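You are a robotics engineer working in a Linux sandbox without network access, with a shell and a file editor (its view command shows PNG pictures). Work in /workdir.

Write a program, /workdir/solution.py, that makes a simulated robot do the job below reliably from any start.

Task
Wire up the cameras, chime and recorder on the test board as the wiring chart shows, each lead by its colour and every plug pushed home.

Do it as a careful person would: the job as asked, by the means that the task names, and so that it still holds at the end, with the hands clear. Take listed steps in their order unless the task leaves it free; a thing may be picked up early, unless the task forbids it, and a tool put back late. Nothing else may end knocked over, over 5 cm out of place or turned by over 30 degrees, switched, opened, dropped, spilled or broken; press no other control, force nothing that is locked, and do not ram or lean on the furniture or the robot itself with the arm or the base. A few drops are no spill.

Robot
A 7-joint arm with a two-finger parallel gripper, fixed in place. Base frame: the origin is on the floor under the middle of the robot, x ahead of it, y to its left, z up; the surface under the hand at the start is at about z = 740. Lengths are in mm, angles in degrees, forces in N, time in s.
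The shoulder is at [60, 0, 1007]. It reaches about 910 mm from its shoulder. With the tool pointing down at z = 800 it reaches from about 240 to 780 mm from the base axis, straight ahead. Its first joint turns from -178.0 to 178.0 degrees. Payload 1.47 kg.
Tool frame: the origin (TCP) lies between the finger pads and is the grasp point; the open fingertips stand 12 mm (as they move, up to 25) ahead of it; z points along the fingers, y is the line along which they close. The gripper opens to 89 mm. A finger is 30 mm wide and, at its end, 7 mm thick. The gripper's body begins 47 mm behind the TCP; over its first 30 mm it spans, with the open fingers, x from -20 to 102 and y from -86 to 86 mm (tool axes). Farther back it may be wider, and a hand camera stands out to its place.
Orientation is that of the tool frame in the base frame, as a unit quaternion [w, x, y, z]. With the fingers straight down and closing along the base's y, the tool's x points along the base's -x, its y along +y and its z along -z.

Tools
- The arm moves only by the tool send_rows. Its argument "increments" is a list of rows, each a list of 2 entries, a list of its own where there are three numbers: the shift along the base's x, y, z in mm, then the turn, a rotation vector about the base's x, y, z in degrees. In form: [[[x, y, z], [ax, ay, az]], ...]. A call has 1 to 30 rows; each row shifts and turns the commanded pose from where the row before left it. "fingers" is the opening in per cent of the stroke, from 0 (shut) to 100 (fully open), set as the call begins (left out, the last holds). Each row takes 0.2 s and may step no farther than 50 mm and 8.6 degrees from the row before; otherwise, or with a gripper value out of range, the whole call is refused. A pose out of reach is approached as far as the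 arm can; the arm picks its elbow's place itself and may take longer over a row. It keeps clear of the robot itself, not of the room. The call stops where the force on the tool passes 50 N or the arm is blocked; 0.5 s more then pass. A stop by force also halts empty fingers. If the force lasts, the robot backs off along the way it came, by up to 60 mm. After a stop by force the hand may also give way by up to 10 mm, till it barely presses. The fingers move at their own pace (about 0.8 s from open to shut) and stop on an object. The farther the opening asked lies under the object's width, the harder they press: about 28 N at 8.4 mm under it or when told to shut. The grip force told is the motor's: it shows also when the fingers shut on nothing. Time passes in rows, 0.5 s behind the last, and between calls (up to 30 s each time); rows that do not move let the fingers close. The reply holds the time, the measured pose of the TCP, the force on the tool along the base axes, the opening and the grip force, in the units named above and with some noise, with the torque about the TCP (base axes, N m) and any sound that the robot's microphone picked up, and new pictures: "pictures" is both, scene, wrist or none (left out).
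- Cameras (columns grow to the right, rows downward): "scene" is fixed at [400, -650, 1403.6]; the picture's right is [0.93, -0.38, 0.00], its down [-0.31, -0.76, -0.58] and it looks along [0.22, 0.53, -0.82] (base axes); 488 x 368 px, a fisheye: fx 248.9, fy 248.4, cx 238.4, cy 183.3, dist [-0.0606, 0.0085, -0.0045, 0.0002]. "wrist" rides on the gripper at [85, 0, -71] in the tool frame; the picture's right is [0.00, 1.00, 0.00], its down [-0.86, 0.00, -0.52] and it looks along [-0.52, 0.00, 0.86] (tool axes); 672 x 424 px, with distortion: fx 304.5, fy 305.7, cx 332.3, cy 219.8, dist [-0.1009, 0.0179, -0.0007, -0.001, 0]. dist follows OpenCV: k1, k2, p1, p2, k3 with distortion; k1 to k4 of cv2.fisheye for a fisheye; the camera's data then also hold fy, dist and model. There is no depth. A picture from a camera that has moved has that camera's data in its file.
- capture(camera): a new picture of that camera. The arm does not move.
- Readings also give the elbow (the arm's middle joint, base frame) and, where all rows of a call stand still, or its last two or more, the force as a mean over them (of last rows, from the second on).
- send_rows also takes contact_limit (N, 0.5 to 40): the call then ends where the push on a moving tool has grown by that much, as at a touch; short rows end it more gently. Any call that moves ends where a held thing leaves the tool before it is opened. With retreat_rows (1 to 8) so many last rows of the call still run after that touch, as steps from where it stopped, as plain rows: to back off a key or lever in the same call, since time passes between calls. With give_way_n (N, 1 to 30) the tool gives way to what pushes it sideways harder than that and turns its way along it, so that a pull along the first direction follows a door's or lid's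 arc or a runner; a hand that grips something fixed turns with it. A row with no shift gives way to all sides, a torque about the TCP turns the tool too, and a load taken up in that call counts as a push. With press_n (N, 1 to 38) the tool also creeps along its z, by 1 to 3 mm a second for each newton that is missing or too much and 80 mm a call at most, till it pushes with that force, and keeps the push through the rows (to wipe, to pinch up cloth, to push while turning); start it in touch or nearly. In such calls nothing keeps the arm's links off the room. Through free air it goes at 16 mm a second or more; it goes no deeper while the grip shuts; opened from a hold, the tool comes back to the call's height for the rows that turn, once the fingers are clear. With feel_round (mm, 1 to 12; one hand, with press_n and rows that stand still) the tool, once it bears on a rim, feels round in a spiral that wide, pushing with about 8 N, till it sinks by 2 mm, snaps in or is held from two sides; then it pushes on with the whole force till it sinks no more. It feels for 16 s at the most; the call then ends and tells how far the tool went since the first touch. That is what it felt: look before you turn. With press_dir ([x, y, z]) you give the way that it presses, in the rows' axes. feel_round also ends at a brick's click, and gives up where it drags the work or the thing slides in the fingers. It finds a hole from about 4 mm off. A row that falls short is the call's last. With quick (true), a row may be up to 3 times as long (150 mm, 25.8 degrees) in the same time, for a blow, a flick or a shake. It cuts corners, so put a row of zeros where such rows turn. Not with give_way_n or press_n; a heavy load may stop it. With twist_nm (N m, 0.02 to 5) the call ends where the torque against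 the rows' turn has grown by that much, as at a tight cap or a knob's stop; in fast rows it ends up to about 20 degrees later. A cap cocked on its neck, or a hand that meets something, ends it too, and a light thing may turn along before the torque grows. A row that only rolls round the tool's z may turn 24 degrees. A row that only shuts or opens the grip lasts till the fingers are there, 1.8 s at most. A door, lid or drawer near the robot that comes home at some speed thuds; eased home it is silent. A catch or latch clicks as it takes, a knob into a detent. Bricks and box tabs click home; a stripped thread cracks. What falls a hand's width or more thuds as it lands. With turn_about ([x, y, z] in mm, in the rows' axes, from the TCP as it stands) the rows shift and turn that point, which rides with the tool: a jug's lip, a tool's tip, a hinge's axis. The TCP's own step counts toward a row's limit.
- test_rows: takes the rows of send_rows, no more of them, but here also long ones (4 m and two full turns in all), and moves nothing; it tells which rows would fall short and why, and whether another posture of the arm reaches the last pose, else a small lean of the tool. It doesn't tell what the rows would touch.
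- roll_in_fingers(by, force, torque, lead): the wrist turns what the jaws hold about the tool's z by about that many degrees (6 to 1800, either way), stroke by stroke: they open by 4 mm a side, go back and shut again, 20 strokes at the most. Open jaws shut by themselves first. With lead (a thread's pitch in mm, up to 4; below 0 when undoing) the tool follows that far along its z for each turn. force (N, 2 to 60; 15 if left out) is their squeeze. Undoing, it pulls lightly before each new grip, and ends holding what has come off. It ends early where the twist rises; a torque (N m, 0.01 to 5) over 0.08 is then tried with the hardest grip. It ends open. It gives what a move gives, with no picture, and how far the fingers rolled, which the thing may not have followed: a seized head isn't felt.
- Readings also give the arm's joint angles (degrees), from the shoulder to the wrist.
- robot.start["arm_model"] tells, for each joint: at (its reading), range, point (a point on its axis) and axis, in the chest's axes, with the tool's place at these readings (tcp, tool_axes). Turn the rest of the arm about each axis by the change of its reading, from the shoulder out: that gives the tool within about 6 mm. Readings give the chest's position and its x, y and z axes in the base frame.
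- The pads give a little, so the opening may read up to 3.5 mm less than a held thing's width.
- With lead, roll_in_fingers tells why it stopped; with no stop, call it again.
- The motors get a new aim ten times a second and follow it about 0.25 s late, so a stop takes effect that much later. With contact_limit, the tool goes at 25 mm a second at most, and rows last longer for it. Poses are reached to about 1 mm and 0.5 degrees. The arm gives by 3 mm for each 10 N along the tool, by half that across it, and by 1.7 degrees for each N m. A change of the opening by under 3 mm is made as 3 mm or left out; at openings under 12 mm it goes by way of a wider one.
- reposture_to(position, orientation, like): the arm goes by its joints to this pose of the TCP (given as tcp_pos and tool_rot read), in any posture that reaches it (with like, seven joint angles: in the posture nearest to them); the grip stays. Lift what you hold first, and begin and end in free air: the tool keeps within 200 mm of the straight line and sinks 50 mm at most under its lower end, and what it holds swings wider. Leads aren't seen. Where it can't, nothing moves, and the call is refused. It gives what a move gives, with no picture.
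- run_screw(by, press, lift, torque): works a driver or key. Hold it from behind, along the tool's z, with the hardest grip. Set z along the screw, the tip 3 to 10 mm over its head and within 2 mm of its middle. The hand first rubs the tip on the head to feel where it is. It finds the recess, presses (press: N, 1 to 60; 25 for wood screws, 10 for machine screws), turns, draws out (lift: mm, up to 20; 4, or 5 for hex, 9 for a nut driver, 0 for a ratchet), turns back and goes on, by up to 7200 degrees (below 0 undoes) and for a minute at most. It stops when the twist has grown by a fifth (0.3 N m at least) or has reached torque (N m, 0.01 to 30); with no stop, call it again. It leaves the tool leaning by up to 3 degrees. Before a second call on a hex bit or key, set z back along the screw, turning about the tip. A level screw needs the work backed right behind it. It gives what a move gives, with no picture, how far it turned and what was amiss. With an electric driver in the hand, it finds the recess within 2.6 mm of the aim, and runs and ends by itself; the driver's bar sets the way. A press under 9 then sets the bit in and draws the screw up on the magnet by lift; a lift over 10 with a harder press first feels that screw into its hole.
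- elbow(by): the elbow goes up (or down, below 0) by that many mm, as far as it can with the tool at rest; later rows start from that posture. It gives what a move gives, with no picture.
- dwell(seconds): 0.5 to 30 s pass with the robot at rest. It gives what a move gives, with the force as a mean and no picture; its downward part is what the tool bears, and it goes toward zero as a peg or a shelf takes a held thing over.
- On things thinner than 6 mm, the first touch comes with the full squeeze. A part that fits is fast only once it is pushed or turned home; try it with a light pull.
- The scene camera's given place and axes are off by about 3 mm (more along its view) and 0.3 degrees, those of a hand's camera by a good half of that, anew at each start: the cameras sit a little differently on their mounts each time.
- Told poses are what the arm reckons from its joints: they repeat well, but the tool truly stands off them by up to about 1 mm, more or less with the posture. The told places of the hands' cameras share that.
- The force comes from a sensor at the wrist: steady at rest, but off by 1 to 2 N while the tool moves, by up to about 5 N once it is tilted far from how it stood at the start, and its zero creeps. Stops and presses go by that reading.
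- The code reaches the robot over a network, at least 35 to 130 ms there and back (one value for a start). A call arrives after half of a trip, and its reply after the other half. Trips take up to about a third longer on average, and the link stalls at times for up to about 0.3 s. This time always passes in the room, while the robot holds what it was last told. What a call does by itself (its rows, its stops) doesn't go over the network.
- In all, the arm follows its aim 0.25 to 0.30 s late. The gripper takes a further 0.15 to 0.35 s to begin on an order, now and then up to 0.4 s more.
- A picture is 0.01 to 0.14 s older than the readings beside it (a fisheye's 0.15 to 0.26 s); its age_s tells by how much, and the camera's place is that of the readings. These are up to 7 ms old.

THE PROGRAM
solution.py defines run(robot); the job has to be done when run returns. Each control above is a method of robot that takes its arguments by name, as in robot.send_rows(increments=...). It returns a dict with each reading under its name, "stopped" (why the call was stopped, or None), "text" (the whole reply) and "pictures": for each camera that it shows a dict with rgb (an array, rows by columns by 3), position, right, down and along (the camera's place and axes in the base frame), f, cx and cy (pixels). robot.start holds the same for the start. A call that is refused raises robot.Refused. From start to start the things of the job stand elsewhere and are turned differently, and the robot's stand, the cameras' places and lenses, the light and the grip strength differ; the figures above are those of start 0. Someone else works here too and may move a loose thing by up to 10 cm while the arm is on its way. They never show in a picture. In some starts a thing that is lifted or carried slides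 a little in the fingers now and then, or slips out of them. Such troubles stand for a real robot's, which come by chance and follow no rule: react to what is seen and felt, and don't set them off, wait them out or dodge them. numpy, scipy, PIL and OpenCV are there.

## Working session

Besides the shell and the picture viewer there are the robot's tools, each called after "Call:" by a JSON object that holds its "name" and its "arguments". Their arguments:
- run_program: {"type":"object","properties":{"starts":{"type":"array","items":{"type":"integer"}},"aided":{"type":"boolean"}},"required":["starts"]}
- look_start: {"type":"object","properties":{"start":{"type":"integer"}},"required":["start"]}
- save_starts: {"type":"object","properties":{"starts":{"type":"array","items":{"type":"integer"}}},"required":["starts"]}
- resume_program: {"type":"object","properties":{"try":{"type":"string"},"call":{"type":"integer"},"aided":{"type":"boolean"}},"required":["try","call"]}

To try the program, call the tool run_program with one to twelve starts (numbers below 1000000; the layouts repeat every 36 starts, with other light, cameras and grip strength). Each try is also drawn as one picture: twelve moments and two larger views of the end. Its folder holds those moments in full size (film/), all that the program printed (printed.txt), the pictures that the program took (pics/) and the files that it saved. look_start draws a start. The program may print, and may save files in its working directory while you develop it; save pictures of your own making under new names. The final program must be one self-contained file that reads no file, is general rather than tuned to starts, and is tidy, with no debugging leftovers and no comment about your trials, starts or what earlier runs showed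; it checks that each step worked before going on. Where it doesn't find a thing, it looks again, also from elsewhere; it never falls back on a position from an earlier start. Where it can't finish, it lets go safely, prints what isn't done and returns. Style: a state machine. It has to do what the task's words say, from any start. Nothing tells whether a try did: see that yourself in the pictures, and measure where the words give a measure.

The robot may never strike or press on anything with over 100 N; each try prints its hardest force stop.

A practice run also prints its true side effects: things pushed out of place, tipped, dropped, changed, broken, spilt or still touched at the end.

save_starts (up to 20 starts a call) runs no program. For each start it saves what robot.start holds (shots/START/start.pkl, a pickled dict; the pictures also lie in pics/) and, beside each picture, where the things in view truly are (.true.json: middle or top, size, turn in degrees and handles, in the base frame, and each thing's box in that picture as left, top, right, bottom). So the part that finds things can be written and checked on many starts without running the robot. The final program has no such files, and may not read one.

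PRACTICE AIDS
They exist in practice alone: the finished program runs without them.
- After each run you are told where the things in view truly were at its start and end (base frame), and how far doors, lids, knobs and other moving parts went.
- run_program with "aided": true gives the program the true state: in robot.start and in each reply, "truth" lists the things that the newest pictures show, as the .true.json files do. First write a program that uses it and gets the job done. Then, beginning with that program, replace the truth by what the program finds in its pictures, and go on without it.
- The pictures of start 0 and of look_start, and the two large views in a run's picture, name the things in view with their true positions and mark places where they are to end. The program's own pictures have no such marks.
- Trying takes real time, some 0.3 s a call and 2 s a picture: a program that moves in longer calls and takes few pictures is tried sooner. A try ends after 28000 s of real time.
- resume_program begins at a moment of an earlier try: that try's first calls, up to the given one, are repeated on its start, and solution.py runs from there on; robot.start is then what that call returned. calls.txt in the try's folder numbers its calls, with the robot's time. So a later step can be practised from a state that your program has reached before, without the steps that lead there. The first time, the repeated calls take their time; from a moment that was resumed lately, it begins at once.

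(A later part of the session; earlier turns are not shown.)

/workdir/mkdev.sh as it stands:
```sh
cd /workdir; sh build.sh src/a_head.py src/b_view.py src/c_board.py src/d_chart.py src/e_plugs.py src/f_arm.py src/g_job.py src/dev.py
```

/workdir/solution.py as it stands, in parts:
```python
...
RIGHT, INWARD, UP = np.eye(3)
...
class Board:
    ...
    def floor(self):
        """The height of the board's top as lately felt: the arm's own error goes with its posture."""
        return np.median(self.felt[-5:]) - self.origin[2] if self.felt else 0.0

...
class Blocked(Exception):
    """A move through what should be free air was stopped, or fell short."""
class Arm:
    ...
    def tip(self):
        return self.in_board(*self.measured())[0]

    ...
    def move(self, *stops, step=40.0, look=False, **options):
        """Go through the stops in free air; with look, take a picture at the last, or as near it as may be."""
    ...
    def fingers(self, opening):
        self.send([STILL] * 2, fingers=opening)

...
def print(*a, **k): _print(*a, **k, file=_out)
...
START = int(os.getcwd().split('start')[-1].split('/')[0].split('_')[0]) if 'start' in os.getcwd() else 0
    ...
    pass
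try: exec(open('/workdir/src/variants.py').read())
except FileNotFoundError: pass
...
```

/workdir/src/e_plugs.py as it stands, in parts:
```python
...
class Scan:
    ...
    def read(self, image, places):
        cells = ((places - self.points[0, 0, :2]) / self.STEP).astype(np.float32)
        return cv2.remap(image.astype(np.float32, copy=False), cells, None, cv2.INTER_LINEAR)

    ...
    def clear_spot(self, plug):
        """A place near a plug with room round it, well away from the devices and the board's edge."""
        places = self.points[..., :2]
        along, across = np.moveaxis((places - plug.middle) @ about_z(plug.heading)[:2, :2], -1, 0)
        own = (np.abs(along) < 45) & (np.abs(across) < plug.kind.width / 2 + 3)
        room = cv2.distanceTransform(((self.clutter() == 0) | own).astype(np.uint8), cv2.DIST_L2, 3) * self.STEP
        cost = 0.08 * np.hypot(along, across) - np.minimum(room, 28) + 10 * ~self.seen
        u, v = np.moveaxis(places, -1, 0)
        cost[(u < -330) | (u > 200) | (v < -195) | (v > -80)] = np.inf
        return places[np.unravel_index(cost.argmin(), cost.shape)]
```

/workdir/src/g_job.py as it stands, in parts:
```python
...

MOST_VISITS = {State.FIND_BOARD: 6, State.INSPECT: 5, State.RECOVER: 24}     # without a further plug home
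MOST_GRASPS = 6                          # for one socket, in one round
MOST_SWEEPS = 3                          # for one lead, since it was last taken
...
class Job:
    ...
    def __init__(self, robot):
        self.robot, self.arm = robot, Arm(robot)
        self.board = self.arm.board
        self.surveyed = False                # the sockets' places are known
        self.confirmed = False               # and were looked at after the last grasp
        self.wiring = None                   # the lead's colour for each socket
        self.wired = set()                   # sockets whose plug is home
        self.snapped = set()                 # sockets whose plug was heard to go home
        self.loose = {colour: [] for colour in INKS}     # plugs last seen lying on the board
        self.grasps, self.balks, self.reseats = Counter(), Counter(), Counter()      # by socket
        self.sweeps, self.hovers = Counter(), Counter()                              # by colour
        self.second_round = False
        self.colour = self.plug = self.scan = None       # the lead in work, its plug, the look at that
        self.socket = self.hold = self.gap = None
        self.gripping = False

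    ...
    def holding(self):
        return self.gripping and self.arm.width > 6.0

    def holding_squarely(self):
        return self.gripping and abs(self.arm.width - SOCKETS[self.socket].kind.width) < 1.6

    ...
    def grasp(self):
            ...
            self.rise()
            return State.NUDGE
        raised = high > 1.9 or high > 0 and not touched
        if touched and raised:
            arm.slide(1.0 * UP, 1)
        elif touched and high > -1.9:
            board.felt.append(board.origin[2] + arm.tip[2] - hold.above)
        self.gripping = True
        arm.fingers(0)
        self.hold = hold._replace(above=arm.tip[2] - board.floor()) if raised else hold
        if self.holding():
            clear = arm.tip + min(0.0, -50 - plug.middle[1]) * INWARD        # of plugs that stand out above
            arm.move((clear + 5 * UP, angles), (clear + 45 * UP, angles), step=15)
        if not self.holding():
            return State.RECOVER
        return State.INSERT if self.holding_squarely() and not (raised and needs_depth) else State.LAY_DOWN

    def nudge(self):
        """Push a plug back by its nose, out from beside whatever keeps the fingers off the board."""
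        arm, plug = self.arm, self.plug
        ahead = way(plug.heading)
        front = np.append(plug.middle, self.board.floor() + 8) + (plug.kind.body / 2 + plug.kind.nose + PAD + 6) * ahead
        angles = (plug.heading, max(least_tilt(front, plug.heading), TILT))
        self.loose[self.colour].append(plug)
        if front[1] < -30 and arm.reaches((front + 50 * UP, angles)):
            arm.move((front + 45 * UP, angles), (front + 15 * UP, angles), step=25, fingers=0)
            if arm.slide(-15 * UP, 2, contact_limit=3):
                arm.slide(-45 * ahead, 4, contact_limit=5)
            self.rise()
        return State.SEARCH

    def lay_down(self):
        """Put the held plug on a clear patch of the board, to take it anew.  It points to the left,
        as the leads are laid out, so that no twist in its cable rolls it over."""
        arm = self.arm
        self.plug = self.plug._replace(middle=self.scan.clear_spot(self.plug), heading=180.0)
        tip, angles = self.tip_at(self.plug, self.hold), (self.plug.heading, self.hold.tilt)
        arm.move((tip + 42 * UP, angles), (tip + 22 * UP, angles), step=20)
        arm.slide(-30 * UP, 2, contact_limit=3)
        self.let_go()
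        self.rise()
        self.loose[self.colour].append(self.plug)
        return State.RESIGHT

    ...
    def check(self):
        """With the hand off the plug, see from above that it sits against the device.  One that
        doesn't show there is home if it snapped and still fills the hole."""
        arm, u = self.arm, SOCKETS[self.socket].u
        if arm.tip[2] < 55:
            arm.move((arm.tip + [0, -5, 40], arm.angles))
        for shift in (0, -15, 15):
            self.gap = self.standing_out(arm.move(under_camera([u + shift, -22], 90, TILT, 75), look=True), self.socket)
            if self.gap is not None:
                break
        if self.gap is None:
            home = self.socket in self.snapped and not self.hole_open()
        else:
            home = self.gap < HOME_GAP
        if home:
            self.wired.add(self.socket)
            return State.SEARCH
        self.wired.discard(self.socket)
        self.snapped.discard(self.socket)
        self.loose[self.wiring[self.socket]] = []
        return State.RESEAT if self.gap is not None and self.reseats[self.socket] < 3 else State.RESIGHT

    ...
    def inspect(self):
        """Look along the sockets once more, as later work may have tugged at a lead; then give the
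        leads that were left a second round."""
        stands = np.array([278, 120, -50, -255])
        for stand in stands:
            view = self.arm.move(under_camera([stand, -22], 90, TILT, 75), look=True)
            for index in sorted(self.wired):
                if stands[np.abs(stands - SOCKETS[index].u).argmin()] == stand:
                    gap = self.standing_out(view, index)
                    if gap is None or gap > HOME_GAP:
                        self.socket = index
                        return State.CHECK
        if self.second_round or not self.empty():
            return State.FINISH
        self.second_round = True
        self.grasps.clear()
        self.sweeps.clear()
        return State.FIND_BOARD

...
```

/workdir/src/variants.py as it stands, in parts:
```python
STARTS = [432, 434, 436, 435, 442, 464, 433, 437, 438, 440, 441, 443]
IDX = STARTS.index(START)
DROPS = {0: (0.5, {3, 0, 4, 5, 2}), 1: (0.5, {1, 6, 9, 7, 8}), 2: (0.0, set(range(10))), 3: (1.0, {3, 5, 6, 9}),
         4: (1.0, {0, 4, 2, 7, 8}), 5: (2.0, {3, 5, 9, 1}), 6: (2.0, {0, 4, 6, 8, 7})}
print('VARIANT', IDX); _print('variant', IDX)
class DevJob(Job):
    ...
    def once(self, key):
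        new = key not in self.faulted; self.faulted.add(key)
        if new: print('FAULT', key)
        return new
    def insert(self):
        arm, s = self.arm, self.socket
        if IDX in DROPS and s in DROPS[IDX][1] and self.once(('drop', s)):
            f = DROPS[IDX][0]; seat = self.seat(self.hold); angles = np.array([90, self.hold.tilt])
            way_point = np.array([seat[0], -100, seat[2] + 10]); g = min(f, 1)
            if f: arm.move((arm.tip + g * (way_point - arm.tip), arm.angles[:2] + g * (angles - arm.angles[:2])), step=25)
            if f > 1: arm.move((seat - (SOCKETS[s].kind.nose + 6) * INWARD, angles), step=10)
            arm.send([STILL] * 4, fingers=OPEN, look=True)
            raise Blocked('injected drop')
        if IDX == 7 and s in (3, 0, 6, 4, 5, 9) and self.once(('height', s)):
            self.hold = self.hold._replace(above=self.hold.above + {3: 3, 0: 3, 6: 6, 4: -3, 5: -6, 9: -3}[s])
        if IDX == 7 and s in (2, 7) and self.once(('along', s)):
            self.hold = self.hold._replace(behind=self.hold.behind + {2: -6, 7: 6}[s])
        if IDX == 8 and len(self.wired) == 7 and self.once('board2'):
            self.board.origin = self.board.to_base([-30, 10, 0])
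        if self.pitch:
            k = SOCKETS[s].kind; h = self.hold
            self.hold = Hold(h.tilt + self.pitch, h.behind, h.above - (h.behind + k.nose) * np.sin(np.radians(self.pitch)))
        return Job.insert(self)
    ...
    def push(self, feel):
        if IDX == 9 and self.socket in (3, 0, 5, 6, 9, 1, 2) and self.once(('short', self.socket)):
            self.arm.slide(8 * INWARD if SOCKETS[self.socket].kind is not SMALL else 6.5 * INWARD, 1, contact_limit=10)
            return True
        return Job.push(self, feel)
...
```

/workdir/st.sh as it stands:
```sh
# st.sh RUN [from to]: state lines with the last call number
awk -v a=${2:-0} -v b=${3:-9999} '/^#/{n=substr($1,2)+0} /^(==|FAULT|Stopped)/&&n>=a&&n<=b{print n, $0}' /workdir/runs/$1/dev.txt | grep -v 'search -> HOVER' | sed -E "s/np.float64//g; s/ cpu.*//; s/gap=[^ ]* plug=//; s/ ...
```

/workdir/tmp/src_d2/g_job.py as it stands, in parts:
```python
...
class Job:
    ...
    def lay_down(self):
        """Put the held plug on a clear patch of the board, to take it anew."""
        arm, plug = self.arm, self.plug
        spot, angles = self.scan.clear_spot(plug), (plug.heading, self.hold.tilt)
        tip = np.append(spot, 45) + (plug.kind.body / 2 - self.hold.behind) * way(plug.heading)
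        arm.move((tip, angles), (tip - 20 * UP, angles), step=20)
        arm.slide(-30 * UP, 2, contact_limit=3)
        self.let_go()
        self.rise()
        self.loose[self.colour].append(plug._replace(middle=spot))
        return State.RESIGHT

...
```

View /workdir/tmp/a.png

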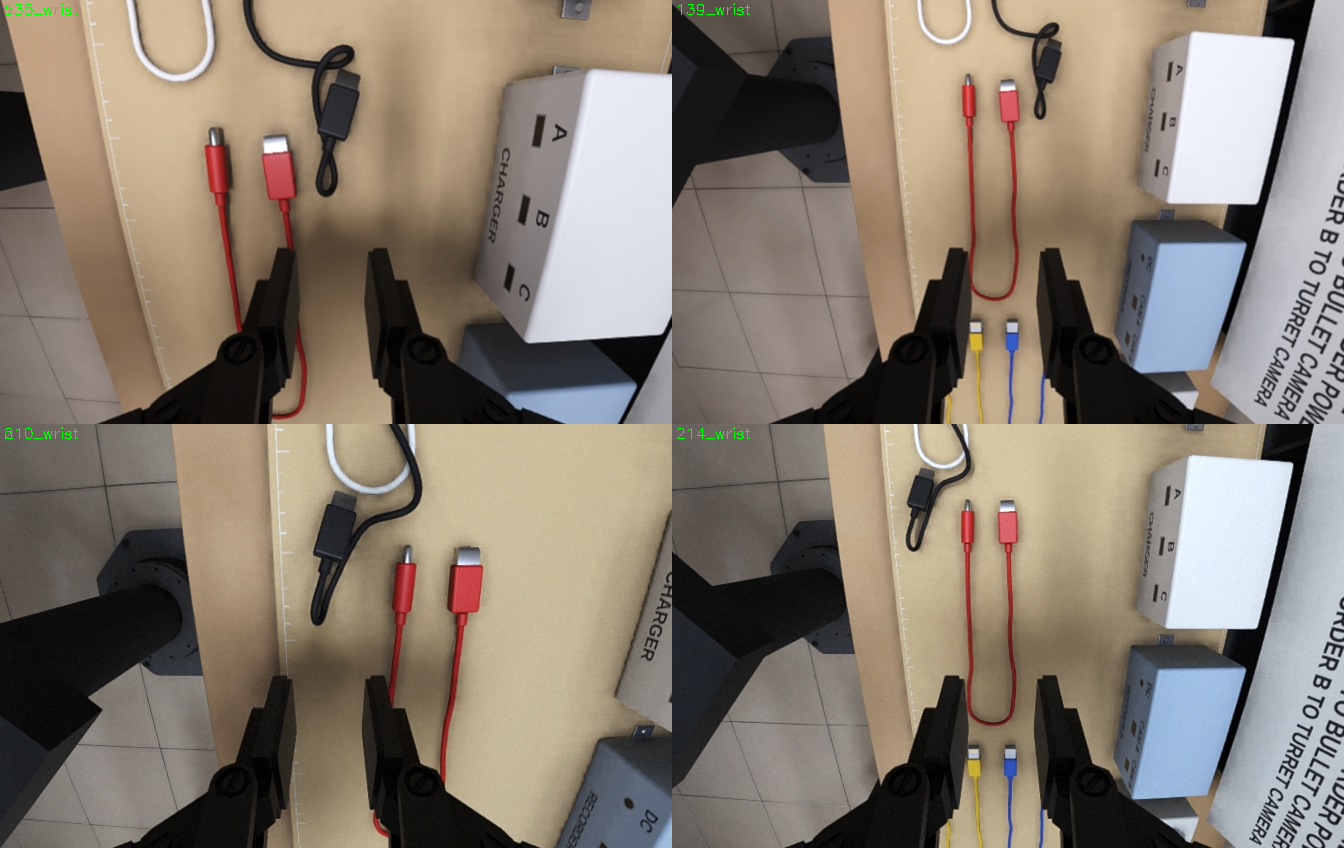

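```bash
cd /workdir && cat > ed.py <<'E'
def edit(p,*pairs):
    s=open(p).read()
    for a,b in pairs:
        assert s.count(a)==1,(s.count(a),a)
        s=s.replace(a,b)
    open(p,'w').write(s)
E
python - <<'E'
from ed import edit
edit('src/g_job.py',
('''        """Put the held plug on a clear patch of the board, to take it anew.  It points to the left,
        as the leads are laid out, so that no twist in its cable rolls it over."""
        arm = self.arm
        self.plug = self.plug._replace(middle=self.scan.clear_spot(self.plug), heading=180.0)
''','''        """Put the held plug on a clear patch of the board, to take it anew."""
        arm = self.arm
        self.plug = self.plug._replace(middle=self.scan.clear_spot(self.plug))
'''),
("""        self.hold = hold._replace(above=arm.tip[2] - board.floor()) if raised else hold
""","""        self.hold = hold._replace(above=arm.tip[2] - board.floor()) if raised else hold
        if self.holding() and not self.holding_squarely() and plug.middle[1] < -100:
            self.square(tip + 5 * UP, angles)
"""),
('''    def nudge(self):''','''    def square(self, tip, angles):
        """A plug that its cable has rolled onto an edge jams between the pads: grip it with the hand
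        rolled to one side, or else to the other."""
        arm = self.arm
        for roll in (15, -15):
            if not self.holding_squarely():
                arm.fingers(25)
                arm.move((tip, (*angles, roll / 2)), (tip, (*angles, roll)), contact_limit=8)
                arm.fingers(0)
        self.hold = self.hold._replace(above=arm.tip[2] - self.board.floor() - 3)

    def nudge(self):'''),
("""        self.snapped = set()                 # sockets whose plug was heard to go home
""","""        self.snapped = set()                 # sockets whose plug was heard to go home
        self.checked = set()                 # sockets whose plug was found home after the last grasp
"""),
("""        self.confirmed = False
        least =""","""        self.confirmed, self.checked = False, set()
        least ="""),
("""            self.wired.add(self.socket)
""","""            self.wired.add(self.socket)
            self.checked.add(self.socket)
"""),
("for index in sorted(self.wired):","for index in sorted(self.wired - self.checked):"),
("State.INSPECT: 5,","State.INSPECT: 12,"),
("MOST_GRASPS = 6  ","MOST_GRASPS = 7  "),
)
edit('src/e_plugs.py',
("cost[(u < -330) | (u > 200) | (v < -195) | (v > -80)] = np.inf","cost[(np.abs(u) > 340) | (v < -195) | (v > -120)] = np.inf"))
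s=open('tmp/variants029.py').read()
a=s.index('STARTS =');b=s.index("print('VARIANT'")
s='''STARTS = [432, 434, 436, 435, 442, 464, 433, 437, 438, 440, 441, 443]
IDX = STARTS.index(START)
DROPS = {0: (0.5, {3, 0, 9}), 1: (0.8, {3, 9, 8}), 2: (2.0, {3, 2, 9, 8}), 3: (1.0, {3, 5, 9}),
         4: (0.7, {3, 2, 9, 8}), 5: (2.0, {3, 5, 9}), 6: (2.0, {0, 4, 6, 8, 7})}
'''+s[b:]
s=s.replace("""            raise Blocked('injected drop')""","""            arm.fingers(0)
            raise Blocked('injected drop')""").replace("in (3, 0, 5, 6, 9, 1, 2) and self.once(('short'","in (3, 9) and self.once(('short'")
open('src/variants.py','w').write(s);open('tmp/variants032.py','w').write(s)
E
sh mkdev.sh; python -c "exec(open('/workdir/solution.py').read().split('# ======== DEV')[0])"
```

```text
(no output)
```

Call:
{"name": "run_program", "arguments": {"starts": [432,434,436,435,442,464,433,440], "aided": true}}

```text
start 432: the program ran to its end; ended at 808 s after 327 calls; force stops 0; side effects: none; picture: runs/032_start432/film.png
truly, at the start (base frame, mm): black lead middle [208.0, 534.0, 750.0]; black usb plug middle [141.0, 629.0, 752.0], turned 45.0 degrees; black small usb plug middle [113.0, 600.0, 752.0], turned 45.0 degrees; white lead middle [152.0, 478.0, 750.0]; white usb plug middle [84.0, 572.0, 752.0], turned 45.0 degrees; white small usb plug middle [56.0, 544.0, 752.0], turned 45.0 degrees; red lead middle [357.0, 330.0, 750.0]; red usb plug middle [290.0, 425.0, 752.0], turned 45.0 degrees; red round plug middle [262.0, 396.0, 753.0], turned 45.0 degrees; blue lead middle [563.0, 183.0, 751.0]; blue network plug middle [494.0, 279.0, 754.0], turned 45.0 degrees; blue network plug middle [466.0, 251.0, 754.0], turned 45.0 degrees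; yellow lead middle [506.0, 126.0, 751.0]; yellow network plug middle [437.0, 222.0, 754.0], turned 45.0 degrees; yellow network plug middle [409.0, 194.0, 754.0], turned 45.0 degrees; test board middle [387.0, 406.0, 799.0], turned -45.0 degrees
truly, at the end (base frame, mm): black lead middle [257.0, 527.0, 765.0]; black usb plug middle [383.0, 498.0, 786.0], turned -45.0 degrees; black small usb plug middle [212.0, 668.0, 786.0], turned -44.0 degrees; white lead middle [247.0, 478.0, 766.0]; white usb plug middle [356.0, 524.0, 786.0], turned -45.0 degrees; white small usb plug middle [286.0, 595.0, 786.0], turned -45.0 degrees; red lead middle [415.0, 360.0, 767.0]; red usb plug middle [409.0, 472.0, 786.0], turned -45.0 degrees; red round plug middle [466.0, 415.0, 786.0], turned -45.0 degrees; blue lead middle [579.0, 253.0, 765.0]; blue network plug middle [502.0, 383.0, 786.0], turned -45.0 degrees; blue network plug middle [661.0, 224.0, 786.0], turned -45.0 degrees; yellow lead middle [546.0, 236.0, 766.0]; yellow network plug middle [533.0, 352.0, 786.0], turned -45.0 degrees; yellow network plug middle [597.0, 288.0, 786.0], turned -45.0 degrees; test board middle [396.0, 415.0, 799.0], turned -45.0 degrees
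variant 0
wired 10 {'find_board': 1, 'hover': 20, 'grasp': 14, 'lay_down': 2, 'resight': 5, 'recover': 4} unwind 1 short 0

start 434: the program ran to its end; ended at 1321 s after 499 calls; force stops 0; side effects: none; picture: runs/032_start434/film.png
truly, at the start (base frame, mm): black lead middle [278.0, 612.0, 750.0]; black usb plug middle [214.0, 708.0, 752.0], turned 43.0 degrees; black small usb plug middle [185.0, 681.0, 752.0], turned 43.0 degrees; white lead middle [219.0, 557.0, 750.0]; white usb plug middle [155.0, 654.0, 752.0], turned 43.0 degrees; white small usb plug middle [126.0, 626.0, 752.0], turned 43.0 degrees; red lead middle [420.0, 402.0, 750.0]; red usb plug middle [356.0, 499.0, 752.0], turned 43.0 degrees; red round plug middle [327.0, 472.0, 753.0], turned 43.0 degrees; blue lead middle [620.0, 248.0, 751.0]; blue network plug middle [554.0, 347.0, 754.0], turned 43.0 degrees; blue network plug middle [525.0, 319.0, 754.0], turned 43.0 degrees; yellow lead middle [561.0, 193.0, 751.0]; yellow network plug middle [496.0, 292.0, 754.0], turned 43.0 degrees; yellow network plug middle [467.0, 264.0, 754.0], turned 43.0 degrees
truly, at the end (base frame, mm): black lead middle [283.0, 584.0, 758.0]; black usb plug middle [334.0, 526.0, 756.0], turned -44.0 degrees; black small usb plug middle [283.0, 739.0, 786.0], turned -45.0 degrees; white lead middle [322.0, 544.0, 767.0]; white usb plug middle [428.0, 594.0, 786.0], turned -45.0 degrees; white small usb plug middle [357.0, 665.0, 786.0], turned -45.0 degrees; red lead middle [485.0, 430.0, 767.0]; red usb plug middle [480.0, 542.0, 786.0], turned -45.0 degrees; blue lead middle [653.0, 326.0, 765.0]; yellow lead middle [621.0, 307.0, 768.0]
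truly, parts that move: light switch rocker turns from -7 (shut) to 7 (open) degrees: 7 at the start, 7 to 7 on the way, 7 at the end
variant 1
wired 9 {'find_board': 2, 'hover': 24, 'grasp': 19, 'lay_down': 4, 'resight': 11, 'recover': 9} unwind 3 short 1

start 436: the program ran to its end; ended at 1846 s after 854 calls; force stops 0; side effects: none; picture: runs/032_start436/film.png
truly, at the start (base frame, mm): black lead middle [366.0, 490.0, 750.0]; black usb plug middle [299.0, 585.0, 752.0], turned 45.0 degrees; white lead middle [309.0, 434.0, 750.0]; white usb plug middle [243.0, 529.0, 752.0], turned 45.0 degrees; white small usb plug middle [214.0, 500.0, 752.0], turned 45.0 degrees; red lead middle [514.0, 285.0, 750.0]; red usb plug middle [447.0, 380.0, 752.0], turned 45.0 degrees; red round plug middle [419.0, 352.0, 753.0], turned 45.0 degrees; blue lead middle [719.0, 137.0, 751.0]; blue network plug middle [650.0, 233.0, 754.0], turned 45.0 degrees; blue network plug middle [622.0, 205.0, 754.0], turned 45.0 degrees; yellow lead middle [662.0, 80.0, 751.0]; yellow network plug middle [594.0, 177.0, 754.0], turned 45.0 degrees; yellow network plug middle [565.0, 149.0, 754.0], turned 45.0 degrees
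truly, at the end (base frame, mm): black lead middle [451.0, 514.0, 766.0]; black usb plug middle [551.0, 470.0, 786.0], turned -46.0 degrees; black small usb plug middle [380.0, 641.0, 786.0], turned -44.0 degrees; white lead middle [415.0, 451.0, 766.0]; white usb plug middle [525.0, 497.0, 786.0], turned -46.0 degrees; white small usb plug middle [455.0, 567.0, 786.0], turned -45.0 degrees; red lead middle [580.0, 331.0, 765.0]; red usb plug middle [578.0, 444.0, 786.0], turned -45.0 degrees; red round plug middle [635.0, 386.0, 786.0], turned -46.0 degrees; blue lead middle [603.0, 256.0, 763.0]; blue network plug middle [671.0, 355.0, 786.0], turned -45.0 degrees; blue network plug middle [576.0, 236.0, 757.0], turned -157.0 degrees; yellow lead middle [680.0, 216.0, 765.0]; yellow network plug middle [702.0, 324.0, 786.0], turned -45.0 degrees; yellow network plug middle [766.0, 260.0, 786.0], turned -45.0 degrees; test board middle [565.0, 387.0, 799.0], turned -45.0 degrees
truly, parts that move: light switch rocker turns from -7 (shut) to 7 (open) degrees: 7 at the start, 7 to 7 on the way, 7 at the end
variant 2
wired 9 {'find_board': 3, 'hover': 38, 'grasp': 33, 'lay_down': 17, 'resight': 24, 'recover': 10, 'nudge': 1} unwind 3 short 13

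start 435: the program ran to its end; ended at 1564 s after 630 calls; force stops 1, the hardest at 50 N; side effects: none; picture: runs/032_start435/film.png
truly, at the start (base frame, mm): black lead middle [316.0, 507.0, 750.0]; black usb plug middle [250.0, 602.0, 752.0], turned 45.0 degrees; black small usb plug middle [222.0, 574.0, 752.0], turned 45.0 degrees; white lead middle [260.0, 451.0, 750.0]; white usb plug middle [193.0, 546.0, 752.0], turned 45.0 degrees; white small usb plug middle [165.0, 518.0, 752.0], turned 45.0 degrees; red lead middle [464.0, 301.0, 750.0]; red usb plug middle [398.0, 397.0, 752.0], turned 45.0 degrees; red round plug middle [369.0, 369.0, 753.0], turned 45.0 degrees; blue lead middle [668.0, 152.0, 751.0]; blue network plug middle [600.0, 249.0, 754.0], turned 45.0 degrees; blue network plug middle [572.0, 221.0, 754.0], turned 45.0 degrees; yellow lead middle [611.0, 96.0, 751.0]; yellow network plug middle [543.0, 193.0, 754.0], turned 45.0 degrees; yellow network plug middle [515.0, 165.0, 754.0], turned 45.0 degrees
truly, at the end (base frame, mm): black lead middle [327.0, 497.0, 762.0]; black usb plug middle [354.0, 430.0, 758.0], turned 153.0 degrees; black small usb plug middle [316.0, 635.0, 786.0], turned -45.0 degrees; white lead middle [350.0, 445.0, 767.0]; white usb plug middle [461.0, 490.0, 786.0], turned -45.0 degrees; white small usb plug middle [390.0, 561.0, 786.0], turned -45.0 degrees; red lead middle [522.0, 328.0, 766.0]; red usb plug middle [513.0, 438.0, 786.0], turned -43.0 degrees; red round plug middle [571.0, 381.0, 786.0], turned -46.0 degrees; blue lead middle [664.0, 259.0, 768.0]; blue network plug middle [607.0, 349.0, 786.0], turned -45.0 degrees; blue network plug middle [705.0,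 238.0, 755.0], turned -135.0 degrees; yellow lead middle [586.0, 212.0, 765.0]; yellow network plug middle [702.0, 254.0, 786.0], turned -45.0 degrees; yellow network plug middle [638.0, 318.0, 786.0], turned -45.0 degrees; test board middle [500.0, 381.0, 799.0], turned -45.0 degrees
variant 3
wired 8 {'find_board': 2, 'hover': 37, 'grasp': 28, 'lay_down': 7, 'resight': 12, 'recover': 10, 'nudge': 8} unwind 3 short 0

start 442: the program ran to its end; ended at 1176 s after 412 calls; force stops 0; side effects: none; picture: runs/032_start442/film.png
truly, at the start (base frame, mm): black lead middle [288.0, 510.0, 750.0]; black usb plug middle [222.0, 606.0, 752.0], turned 44.0 degrees; black small usb plug middle [194.0, 578.0, 752.0], turned 44.0 degrees; white lead middle [231.0, 454.0, 750.0]; white usb plug middle [165.0, 550.0, 752.0], turned 44.0 degrees; white small usb plug middle [137.0, 522.0, 752.0], turned 44.0 degrees; red lead middle [434.0, 302.0, 750.0]; red usb plug middle [368.0, 399.0, 752.0], turned 44.0 degrees; red round plug middle [339.0, 371.0, 753.0], turned 44.0 degrees; blue lead middle [636.0, 152.0, 751.0]; blue network plug middle [569.0, 249.0, 754.0], turned 44.0 degrees; blue network plug middle [540.0, 221.0, 754.0], turned 44.0 degrees; yellow lead middle [579.0, 96.0, 751.0]; yellow network plug middle [512.0, 194.0, 754.0], turned 44.0 degrees; yellow network plug middle [483.0, 166.0, 754.0], turned 44.0 degrees
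truly, at the end (base frame, mm): black lead middle [304.0, 519.0, 759.0]; black usb plug middle [306.0, 502.0, 756.0], turned -19.0 degrees; black small usb plug middle [303.0, 648.0, 786.0], turned -45.0 degrees; white lead middle [338.0, 457.0, 767.0]; white usb plug middle [448.0, 504.0, 786.0], turned -45.0 degrees; white small usb plug middle [377.0, 574.0, 786.0], turned -45.0 degrees; red lead middle [505.0, 339.0, 767.0]; red usb plug middle [500.0, 451.0, 786.0], turned -45.0 degrees; red round plug middle [558.0, 394.0, 786.0], turned -45.0 degrees; blue lead middle [672.0, 234.0, 764.0]; blue network plug middle [594.0, 362.0, 786.0], turned -45.0 degrees; blue network plug middle [752.0, 204.0, 786.0], turned -45.0 degrees; yellow lead middle [637.0, 216.0, 766.0]; yellow network plug middle [625.0, 331.0, 786.0], turned -45.0 degrees; yellow network plug middle [688.0, 267.0, 786.0], turned -45.0 degrees; test board middle [487.0, 394.0, 799.0], turned -45.0 degrees
variant 4
wired 9 {'find_board': 2, 'hover': 18, 'grasp': 16, 'lay_down': 1, 'resight': 7, 'recover': 6} unwind 3 short 0

start 464: the program ran to its end; ended at 1001 s after 431 calls; force stops 0; side effects: none; picture: runs/032_start464/film.png
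truly, at the start (base frame, mm): black lead middle [197.0, 625.0, 750.0]; black usb plug middle [132.0, 721.0, 752.0], turned 44.0 degrees; black small usb plug middle [103.0, 694.0, 752.0], turned 44.0 degrees; white lead middle [139.0, 570.0, 750.0]; white usb plug middle [74.0, 666.0, 752.0], turned 44.0 degrees; white small usb plug middle [45.0, 638.0, 752.0], turned 44.0 degrees; red lead middle [341.0, 417.0, 750.0]; red usb plug middle [276.0, 513.0, 752.0], turned 44.0 degrees; red round plug middle [247.0, 486.0, 753.0], turned 44.0 degrees; blue lead middle [542.0, 265.0, 751.0]; blue network plug middle [476.0, 363.0, 754.0], turned 44.0 degrees; blue network plug middle [447.0, 335.0, 754.0], turned 44.0 degrees; yellow lead middle [485.0, 210.0, 751.0]; yellow network plug middle [418.0, 308.0, 754.0], turned 44.0 degrees; yellow network plug middle [389.0, 280.0, 754.0], turned 44.0 degrees
truly, at the end (base frame, mm): black lead middle [266.0, 621.0, 767.0]; black usb plug middle [370.0, 581.0, 786.0], turned -45.0 degrees; black small usb plug middle [198.0, 752.0, 786.0], turned -45.0 degrees; white lead middle [233.0, 562.0, 766.0]; white usb plug middle [343.0, 608.0, 786.0], turned -45.0 degrees; white small usb plug middle [273.0, 678.0, 786.0], turned -45.0 degrees; red lead middle [397.0, 443.0, 767.0]; red usb plug middle [396.0, 555.0, 786.0], turned -44.0 degrees; red round plug middle [453.0, 498.0, 786.0], turned -46.0 degrees; blue lead middle [567.0, 340.0, 765.0]; blue network plug middle [489.0, 466.0, 786.0], turned -44.0 degrees; blue network plug middle [647.0, 308.0, 786.0], turned -45.0 degrees; yellow lead middle [533.0, 320.0, 766.0]; yellow network plug middle [521.0, 435.0, 786.0], turned -45.0 degrees; yellow network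 plug middle [584.0, 372.0, 786.0], turned -45.0 degrees; test board middle [383.0, 498.0, 799.0], turned -45.0 degrees
variant 5
wired 10 {'find_board': 1, 'hover': 21, 'grasp': 18, 'lay_down': 5, 'resight': 8, 'recover': 4} unwind 2 short 0

start 433: the program ran to its end; ended at 857 s after 346 calls; force stops 0; side effects: none; picture: runs/032_start433/film.png
truly, at the start (base frame, mm): black lead middle [234.0, 571.0, 750.0]; black usb plug middle [168.0, 667.0, 752.0], turned 45.0 degrees; black small usb plug middle [140.0, 639.0, 752.0], turned 45.0 degrees; white lead middle [177.0, 515.0, 750.0]; white usb plug middle [111.0, 611.0, 752.0], turned 45.0 degrees; white small usb plug middle [83.0, 582.0, 752.0], turned 45.0 degrees; red lead middle [381.0, 365.0, 750.0]; red usb plug middle [315.0, 461.0, 752.0], turned 45.0 degrees; red round plug middle [286.0, 433.0, 753.0], turned 45.0 degrees; blue lead middle [585.0, 216.0, 751.0]; blue network plug middle [517.0, 313.0, 754.0], turned 45.0 degrees; blue network plug middle [488.0, 285.0, 754.0], turned 45.0 degrees; yellow lead middle [527.0, 160.0, 751.0]; yellow network plug middle [431.0, 229.0, 754.0], turned 45.0 degrees; light switch rocker middle [413.0, 838.0, 1193.0], turned to 7.0 degrees (shut -7.0, open 7.0); test board middle [412.0, 441.0, 799.0], turned -45.0 degrees
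truly, at the end (base frame, mm): black lead middle [307.0, 575.0, 768.0]; black usb plug middle [413.0, 537.0, 786.0], turned -46.0 degrees; black small usb plug middle [243.0, 708.0, 786.0], turned -45.0 degrees; white lead middle [277.0, 517.0, 766.0]; white usb plug middle [387.0, 563.0, 786.0], turned -45.0 degrees; white small usb plug middle [317.0, 634.0, 786.0], turned -45.0 degrees; red lead middle [446.0, 399.0, 767.0]; red usb plug middle [440.0, 511.0, 786.0], turned -45.0 degrees; red round plug middle [498.0, 454.0, 786.0], turned -45.0 degrees; blue lead middle [617.0, 298.0, 761.0]; blue network plug middle [534.0, 422.0, 786.0], turned -44.0 degrees; blue network plug middle [692.0, 263.0, 786.0], turned -45.0 degrees; yellow lead middle [585.0, 284.0, 767.0]; yellow network plug middle [565.0, 391.0, 786.0], turned -45.0 degrees; yellow network plug middle [629.0, 327.0, 786.0], turned -45.0 degrees; test board middle [427.0, 454.0, 799.0], turned -45.0 degrees
truly, parts that move: light switch rocker turns from -7 (shut) to 7 (open) degrees: 7 at the start, 7 to 7 on the way, 7 at the end
variant 6
wired 10 {'find_board': 1, 'hover': 17, 'grasp': 16, 'lay_down': 1, 'resight': 6, 'recover': 5} unwind 2 short 0

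start 440: the program ran to its end; ended at 3227 s after 1188 calls; force stops 0; side effects: none; picture: runs/032_start440/film.png
truly, at the start (base frame, mm): black lead middle [195.0, 566.0, 750.0]; black usb plug middle [131.0, 663.0, 752.0], turned 43.0 degrees; black small usb plug middle [102.0, 635.0, 752.0], turned 43.0 degrees; white lead middle [137.0, 511.0, 750.0]; white usb plug middle [73.0, 608.0, 752.0], turned 43.0 degrees; white small usb plug middle [44.0, 580.0, 752.0], turned 43.0 degrees; red lead middle [338.0, 357.0, 750.0]; red usb plug middle [274.0, 454.0, 752.0], turned 43.0 degrees; red round plug middle [245.0, 427.0, 753.0], turned 43.0 degrees; blue lead middle [539.0, 204.0, 751.0]; blue network plug middle [473.0, 302.0, 754.0], turned 43.0 degrees; blue network plug middle [444.0, 275.0, 754.0], turned 43.0 degrees; yellow lead middle [481.0, 149.0, 751.0]; yellow network plug middle [415.0, 247.0, 754.0], turned 43.0 degrees; yellow network plug middle [386.0, 220.0, 754.0], turned 43.0 degrees; test board middle [371.0, 432.0, 799.0], turned -47.0 degrees
truly, at the end (base frame, mm): black lead middle [186.0, 515.0, 763.0]; black usb plug middle [240.0, 402.0, 759.0], turned -176.0 degrees; black small usb plug middle [193.0, 687.0, 786.0], turned -44.0 degrees; white lead middle [225.0, 501.0, 766.0]; white usb plug middle [338.0, 543.0, 786.0], turned -45.0 degrees; white small usb plug middle [267.0, 613.0, 786.0], turned -45.0 degrees; red lead middle [395.0, 378.0, 767.0]; red usb plug middle [390.0, 490.0, 786.0], turned -44.0 degrees; red round plug middle [447.0, 434.0, 786.0], turned -46.0 degrees; blue lead middle [529.0, 253.0, 770.0]; blue network plug middle [483.0, 401.0, 786.0], turned -45.0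 degrees; blue network plug middle [642.0, 243.0, 786.0], turned 135.0 degrees; yellow lead middle [522.0, 254.0, 763.0]; yellow network plug middle [515.0, 370.0, 786.0], turned -44.0 degrees; yellow network plug middle [578.0, 307.0, 786.0], turned -45.0 degrees; test board middle [377.0, 434.0, 799.0], turned -45.0 degrees
variant 9
wired 9 {'find_board': 3, 'hover': 58, 'grasp': 44, 'lay_down': 22, 'resight': 36, 'recover': 23} unwind 7 short 0
```

```bash
cd /workdir; for d in runs/*/; do f=$d/dev.txt; [ -f $f ] || continue; grep -q "VARIANT" $f && continue; echo $d $(grep -c "left the tool" $f) $(grep -c "thud" $f); done | awk '{n++; split($1,a,"/"); split(a[2],b,"_"); c[b[1]]++; if($2>0||$3>0) print} END{for(k in c) printf "%s:%d ",k,c[k]; print "\n" n}'
```

```text
runs/017_start0/ 1 0
runs/017_start32/ 2 0
020:1 021:12 025:1 026:12 017:12 027:2 028:12 019:1 
53
```

```bash
cd /workdir && cat > gs.sh <<'E'
# gs.sh RUN pattern : one line per grasp
awk '/^#/{n=$1} /grasp:[0-9]+ F.* w[0-9]/{w=$0; sub(/.* w/,"w",w); sub(/ .*/,"",w)} /^#.* square:/{q=$0; sub(/.*\] w/,"",q); sub(/ .*/,"",q); sq=sq" "q} /^== hover -> GRASP/{p=$0; sub(/.*plug=/,"",p); sub(/ tilt.*/,"",p); c=$5" "$6; sq=""} /^== grasp/{printf "\n%s %s %s -> %s %s sq[%s] %s",n,c,p,$4,w,sq,$(NF-1)} /^== insert/{printf " | insert %s %s",$4,$(NF-1)} /^== nudge/{printf " | nudged"} /^Stopped/{printf "\n%s %s %s !! %s",n,c,p,substr($0,9,60)} /heard: pop/{printf " POP"}' runs/$1/dev.txt | grep -E "$2" | sed "s/[()']//g" | cut -c1-150
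E
for r in 434 442 435; do echo "--- $r"; sh gs.sh 032_start$r "black s3"; done; echo --- 436; sh gs.sh 032_start436 "blue"; echo --- 435; sh gs.sh 032_start435 "blue s9"
```

```text
--- 434
#50 black s3 USB, [-331.8, -76.9], np.float64179.9, np.float640.95 -> INSERT w15.9 sq[] tilt=3
#53 black s3 USB, [-331.8, -76.9], np.float64179.9, np.float640.95 !! in INSERT: injected drop
#76 black s3 USB, [-164.5, -109.2], np.float64134.8, np.float640.83 -> RECOVER w9.2 sq[ 21.8 21.8 9.6 21.8 21.8 0.0] tilt=19
#93 black s3 USB, [-165.0, -97.0], np.float64141.1, np.float640.79 -> RECOVER w0.0 sq[] tilt=19
#114 black s3 USB, [-184.9, -114.5], np.float64149.6, np.float640.77 !! in GRASP: stopped in row 5: the force on the tool changed by
#173 black s3 USB, [-231.8, -97.9], np.float6495.5, np.float640.7 -> LAY_DOWN w17.0 sq[] tilt=19
#186 black s3 USB, [-270.4, -126.3], np.float64100.9, np.float640.81 -> INSERT w17.0 sq[] tilt=3 | insert RECOVER tilt=3
#216 black s3 USB, [-83.5, -46.4], np.float6499.4, np.float640.83 -> INSERT w15.9 sq[] tilt=3 | insert RECOVER tilt=3
--- 442
#48 black s3 USB, [-331.3, -78.9], np.float64181.3, np.float640.95 -> INSERT w16.1 sq[] tilt=3
#51 black s3 USB, [-331.3, -78.9], np.float64181.3, np.float640.95 !! in INSERT: injected drop
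#68 black s3 USB, [-202.4, -101.1], np.float64133.9, np.float640.8 -> RECOVER w0.0 sq[] tilt=19
#87 black s3 USB, [-224.9, -114.7], np.float64147.7, np.float640.8 -> INSERT w16.7 sq[] tilt=3
#88 black s3 USB, [-224.9, -114.7], np.float64147.7, np.float640.8 !! in INSERT: stopped in row 8: the held thing left the tool; t
--- 435
#48 black s3 USB, [-330.7, -77.2], np.float64180.0, np.float640.96 -> INSERT w16.0 sq[] tilt=3
#51 black s3 USB, [-330.7, -77.2], np.float64180.0, np.float640.96 !! in INSERT: injected drop
--- 436
#344 blue s6 network, [169.2, -78.2], np.float64180.1, np.float640.96 -> INSERT w14.0 sq[] tilt=3 | insert CHECK tilt=3
#367 blue s9 network, [144.8, -121.5], np.float64149.9, np.float640.96 -> INSERT w14.0 sq[] tilt=18
#371 blue s9 network, [144.8, -121.5], np.float64149.9, np.float640.96 !! in INSERT: injected drop
#390 blue s9 network, [318.0, -40.5], np.float6479.1, np.float640.86 -> LAY_DOWN w14.3 sq[] tilt=19
#410 blue s9 network, [219.1, -121.3], np.float6471.3, np.float640.86 -> LAY_DOWN w12.5 sq[] tilt=3
#433 blue s9 network, [240.5, -121.6], np.float6466.8, np.float640.77 -> INSERT w12.7 sq[ 22.1 22.1 12.7] tilt=19 | insert RECOVER tilt=19
#474 blue s9 network, [199.2, -124.6], np.float6458.7, np.float640.86 -> LAY_DOWN w14.0 sq[ 21.6 21.6 12.0 22.1 22.1 14.0] tilt=3
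#496 blue s9 network, [210.0, -121.6], np.float6451.5, np.float640.84 -> INSERT w12.5 sq[ 22.1 22.1 12.5] tilt=18 | insert RECOVER tilt=18
#533 blue s9 network, [220.1, -132.6], np.float6446.6, np.float640.91 -> LAY_DOWN w12.0 sq[ 22.1 22.1 12.5] tilt=3
#675 blue s9 network, [172.5, -69.5], np.float64-33.6, np.float640.75 -> LAY_DOWN w18.5 sq[] tilt=3 POP
#695 blue s9 network, [146.6, -128.0], np.float64-28.9, np.float640.86 -> LAY_DOWN w14.0 sq[] tilt=3
#715 blue s9 network, [129.4, -181.0], np.float64-31.6, np.float640.78 -> LAY_DOWN w14.0 sq[] tilt=3
#736 blue s9 network, [112.3, -170.6], np.float64-28.4, np.float640.93 -> LAY_DOWN w14.0 sq[] tilt=3
#756 blue s9 network, [110.7, -165.3], np.float64-25.6, np.float640.94 -> LAY_DOWN w14.0 sq[] tilt=3
#776 blue s9 network, [112.0, -162.1], np.float64-25.6, np.float640.94 -> LAY_DOWN w14.0 sq[] tilt=3
#796 blue s9 network, [111.7, -160.7], np.float64-25.7, np.float640.94 -> LAY_DOWN w14.0 sq[] tilt=3
--- 435
#258 blue s9 network, [147.7, -120.4], np.float64152.4, np.float640.96 -> INSERT w14.0 sq[] tilt=12
#261 blue s9 network, [147.7, -120.4], np.float64152.4, np.float640.96 !! in INSERT: injected drop
#279 blue s9 network, [306.2, -97.6], np.float6474.2, np.float640.81 -> LAY_DOWN w18.4 sq[] tilt=19
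#295 blue s9 network, [263.4, -119.0], np.float6474.1, np.float640.78 -> INSERT w12.8 sq[ 21.6 21.6 12.8] tilt=12 | insert RECOVER tilt=12
#330 blue s9 network, [226.1, -121.4], np.float6468.3, np.float640.9 -> INSERT w12.8 sq[ 22.0 22.0 12.0 22.0 22.0 12.8] tilt=12 | insert RECOVER tilt=
#359 blue s9 network, [231.7, -127.0], np.float6459.7, np.float640.92 -> INSERT w12.8 sq[] tilt=12 | insert RECOVER tilt=26
#389 blue s9 network, [196.6, -124.1], np.float6440.1, np.float640.89 -> INSERT w12.8 sq[ 22.0 22.0 12.8] tilt=12 | insert RECOVER tilt=12
#421 blue s9 network, [194.1, -126.5], np.float6435.0, np.float640.92 -> INSERT w12.8 sq[ 22.0 22.0 12.8] tilt=12 | insert RECOVER tilt=12
```

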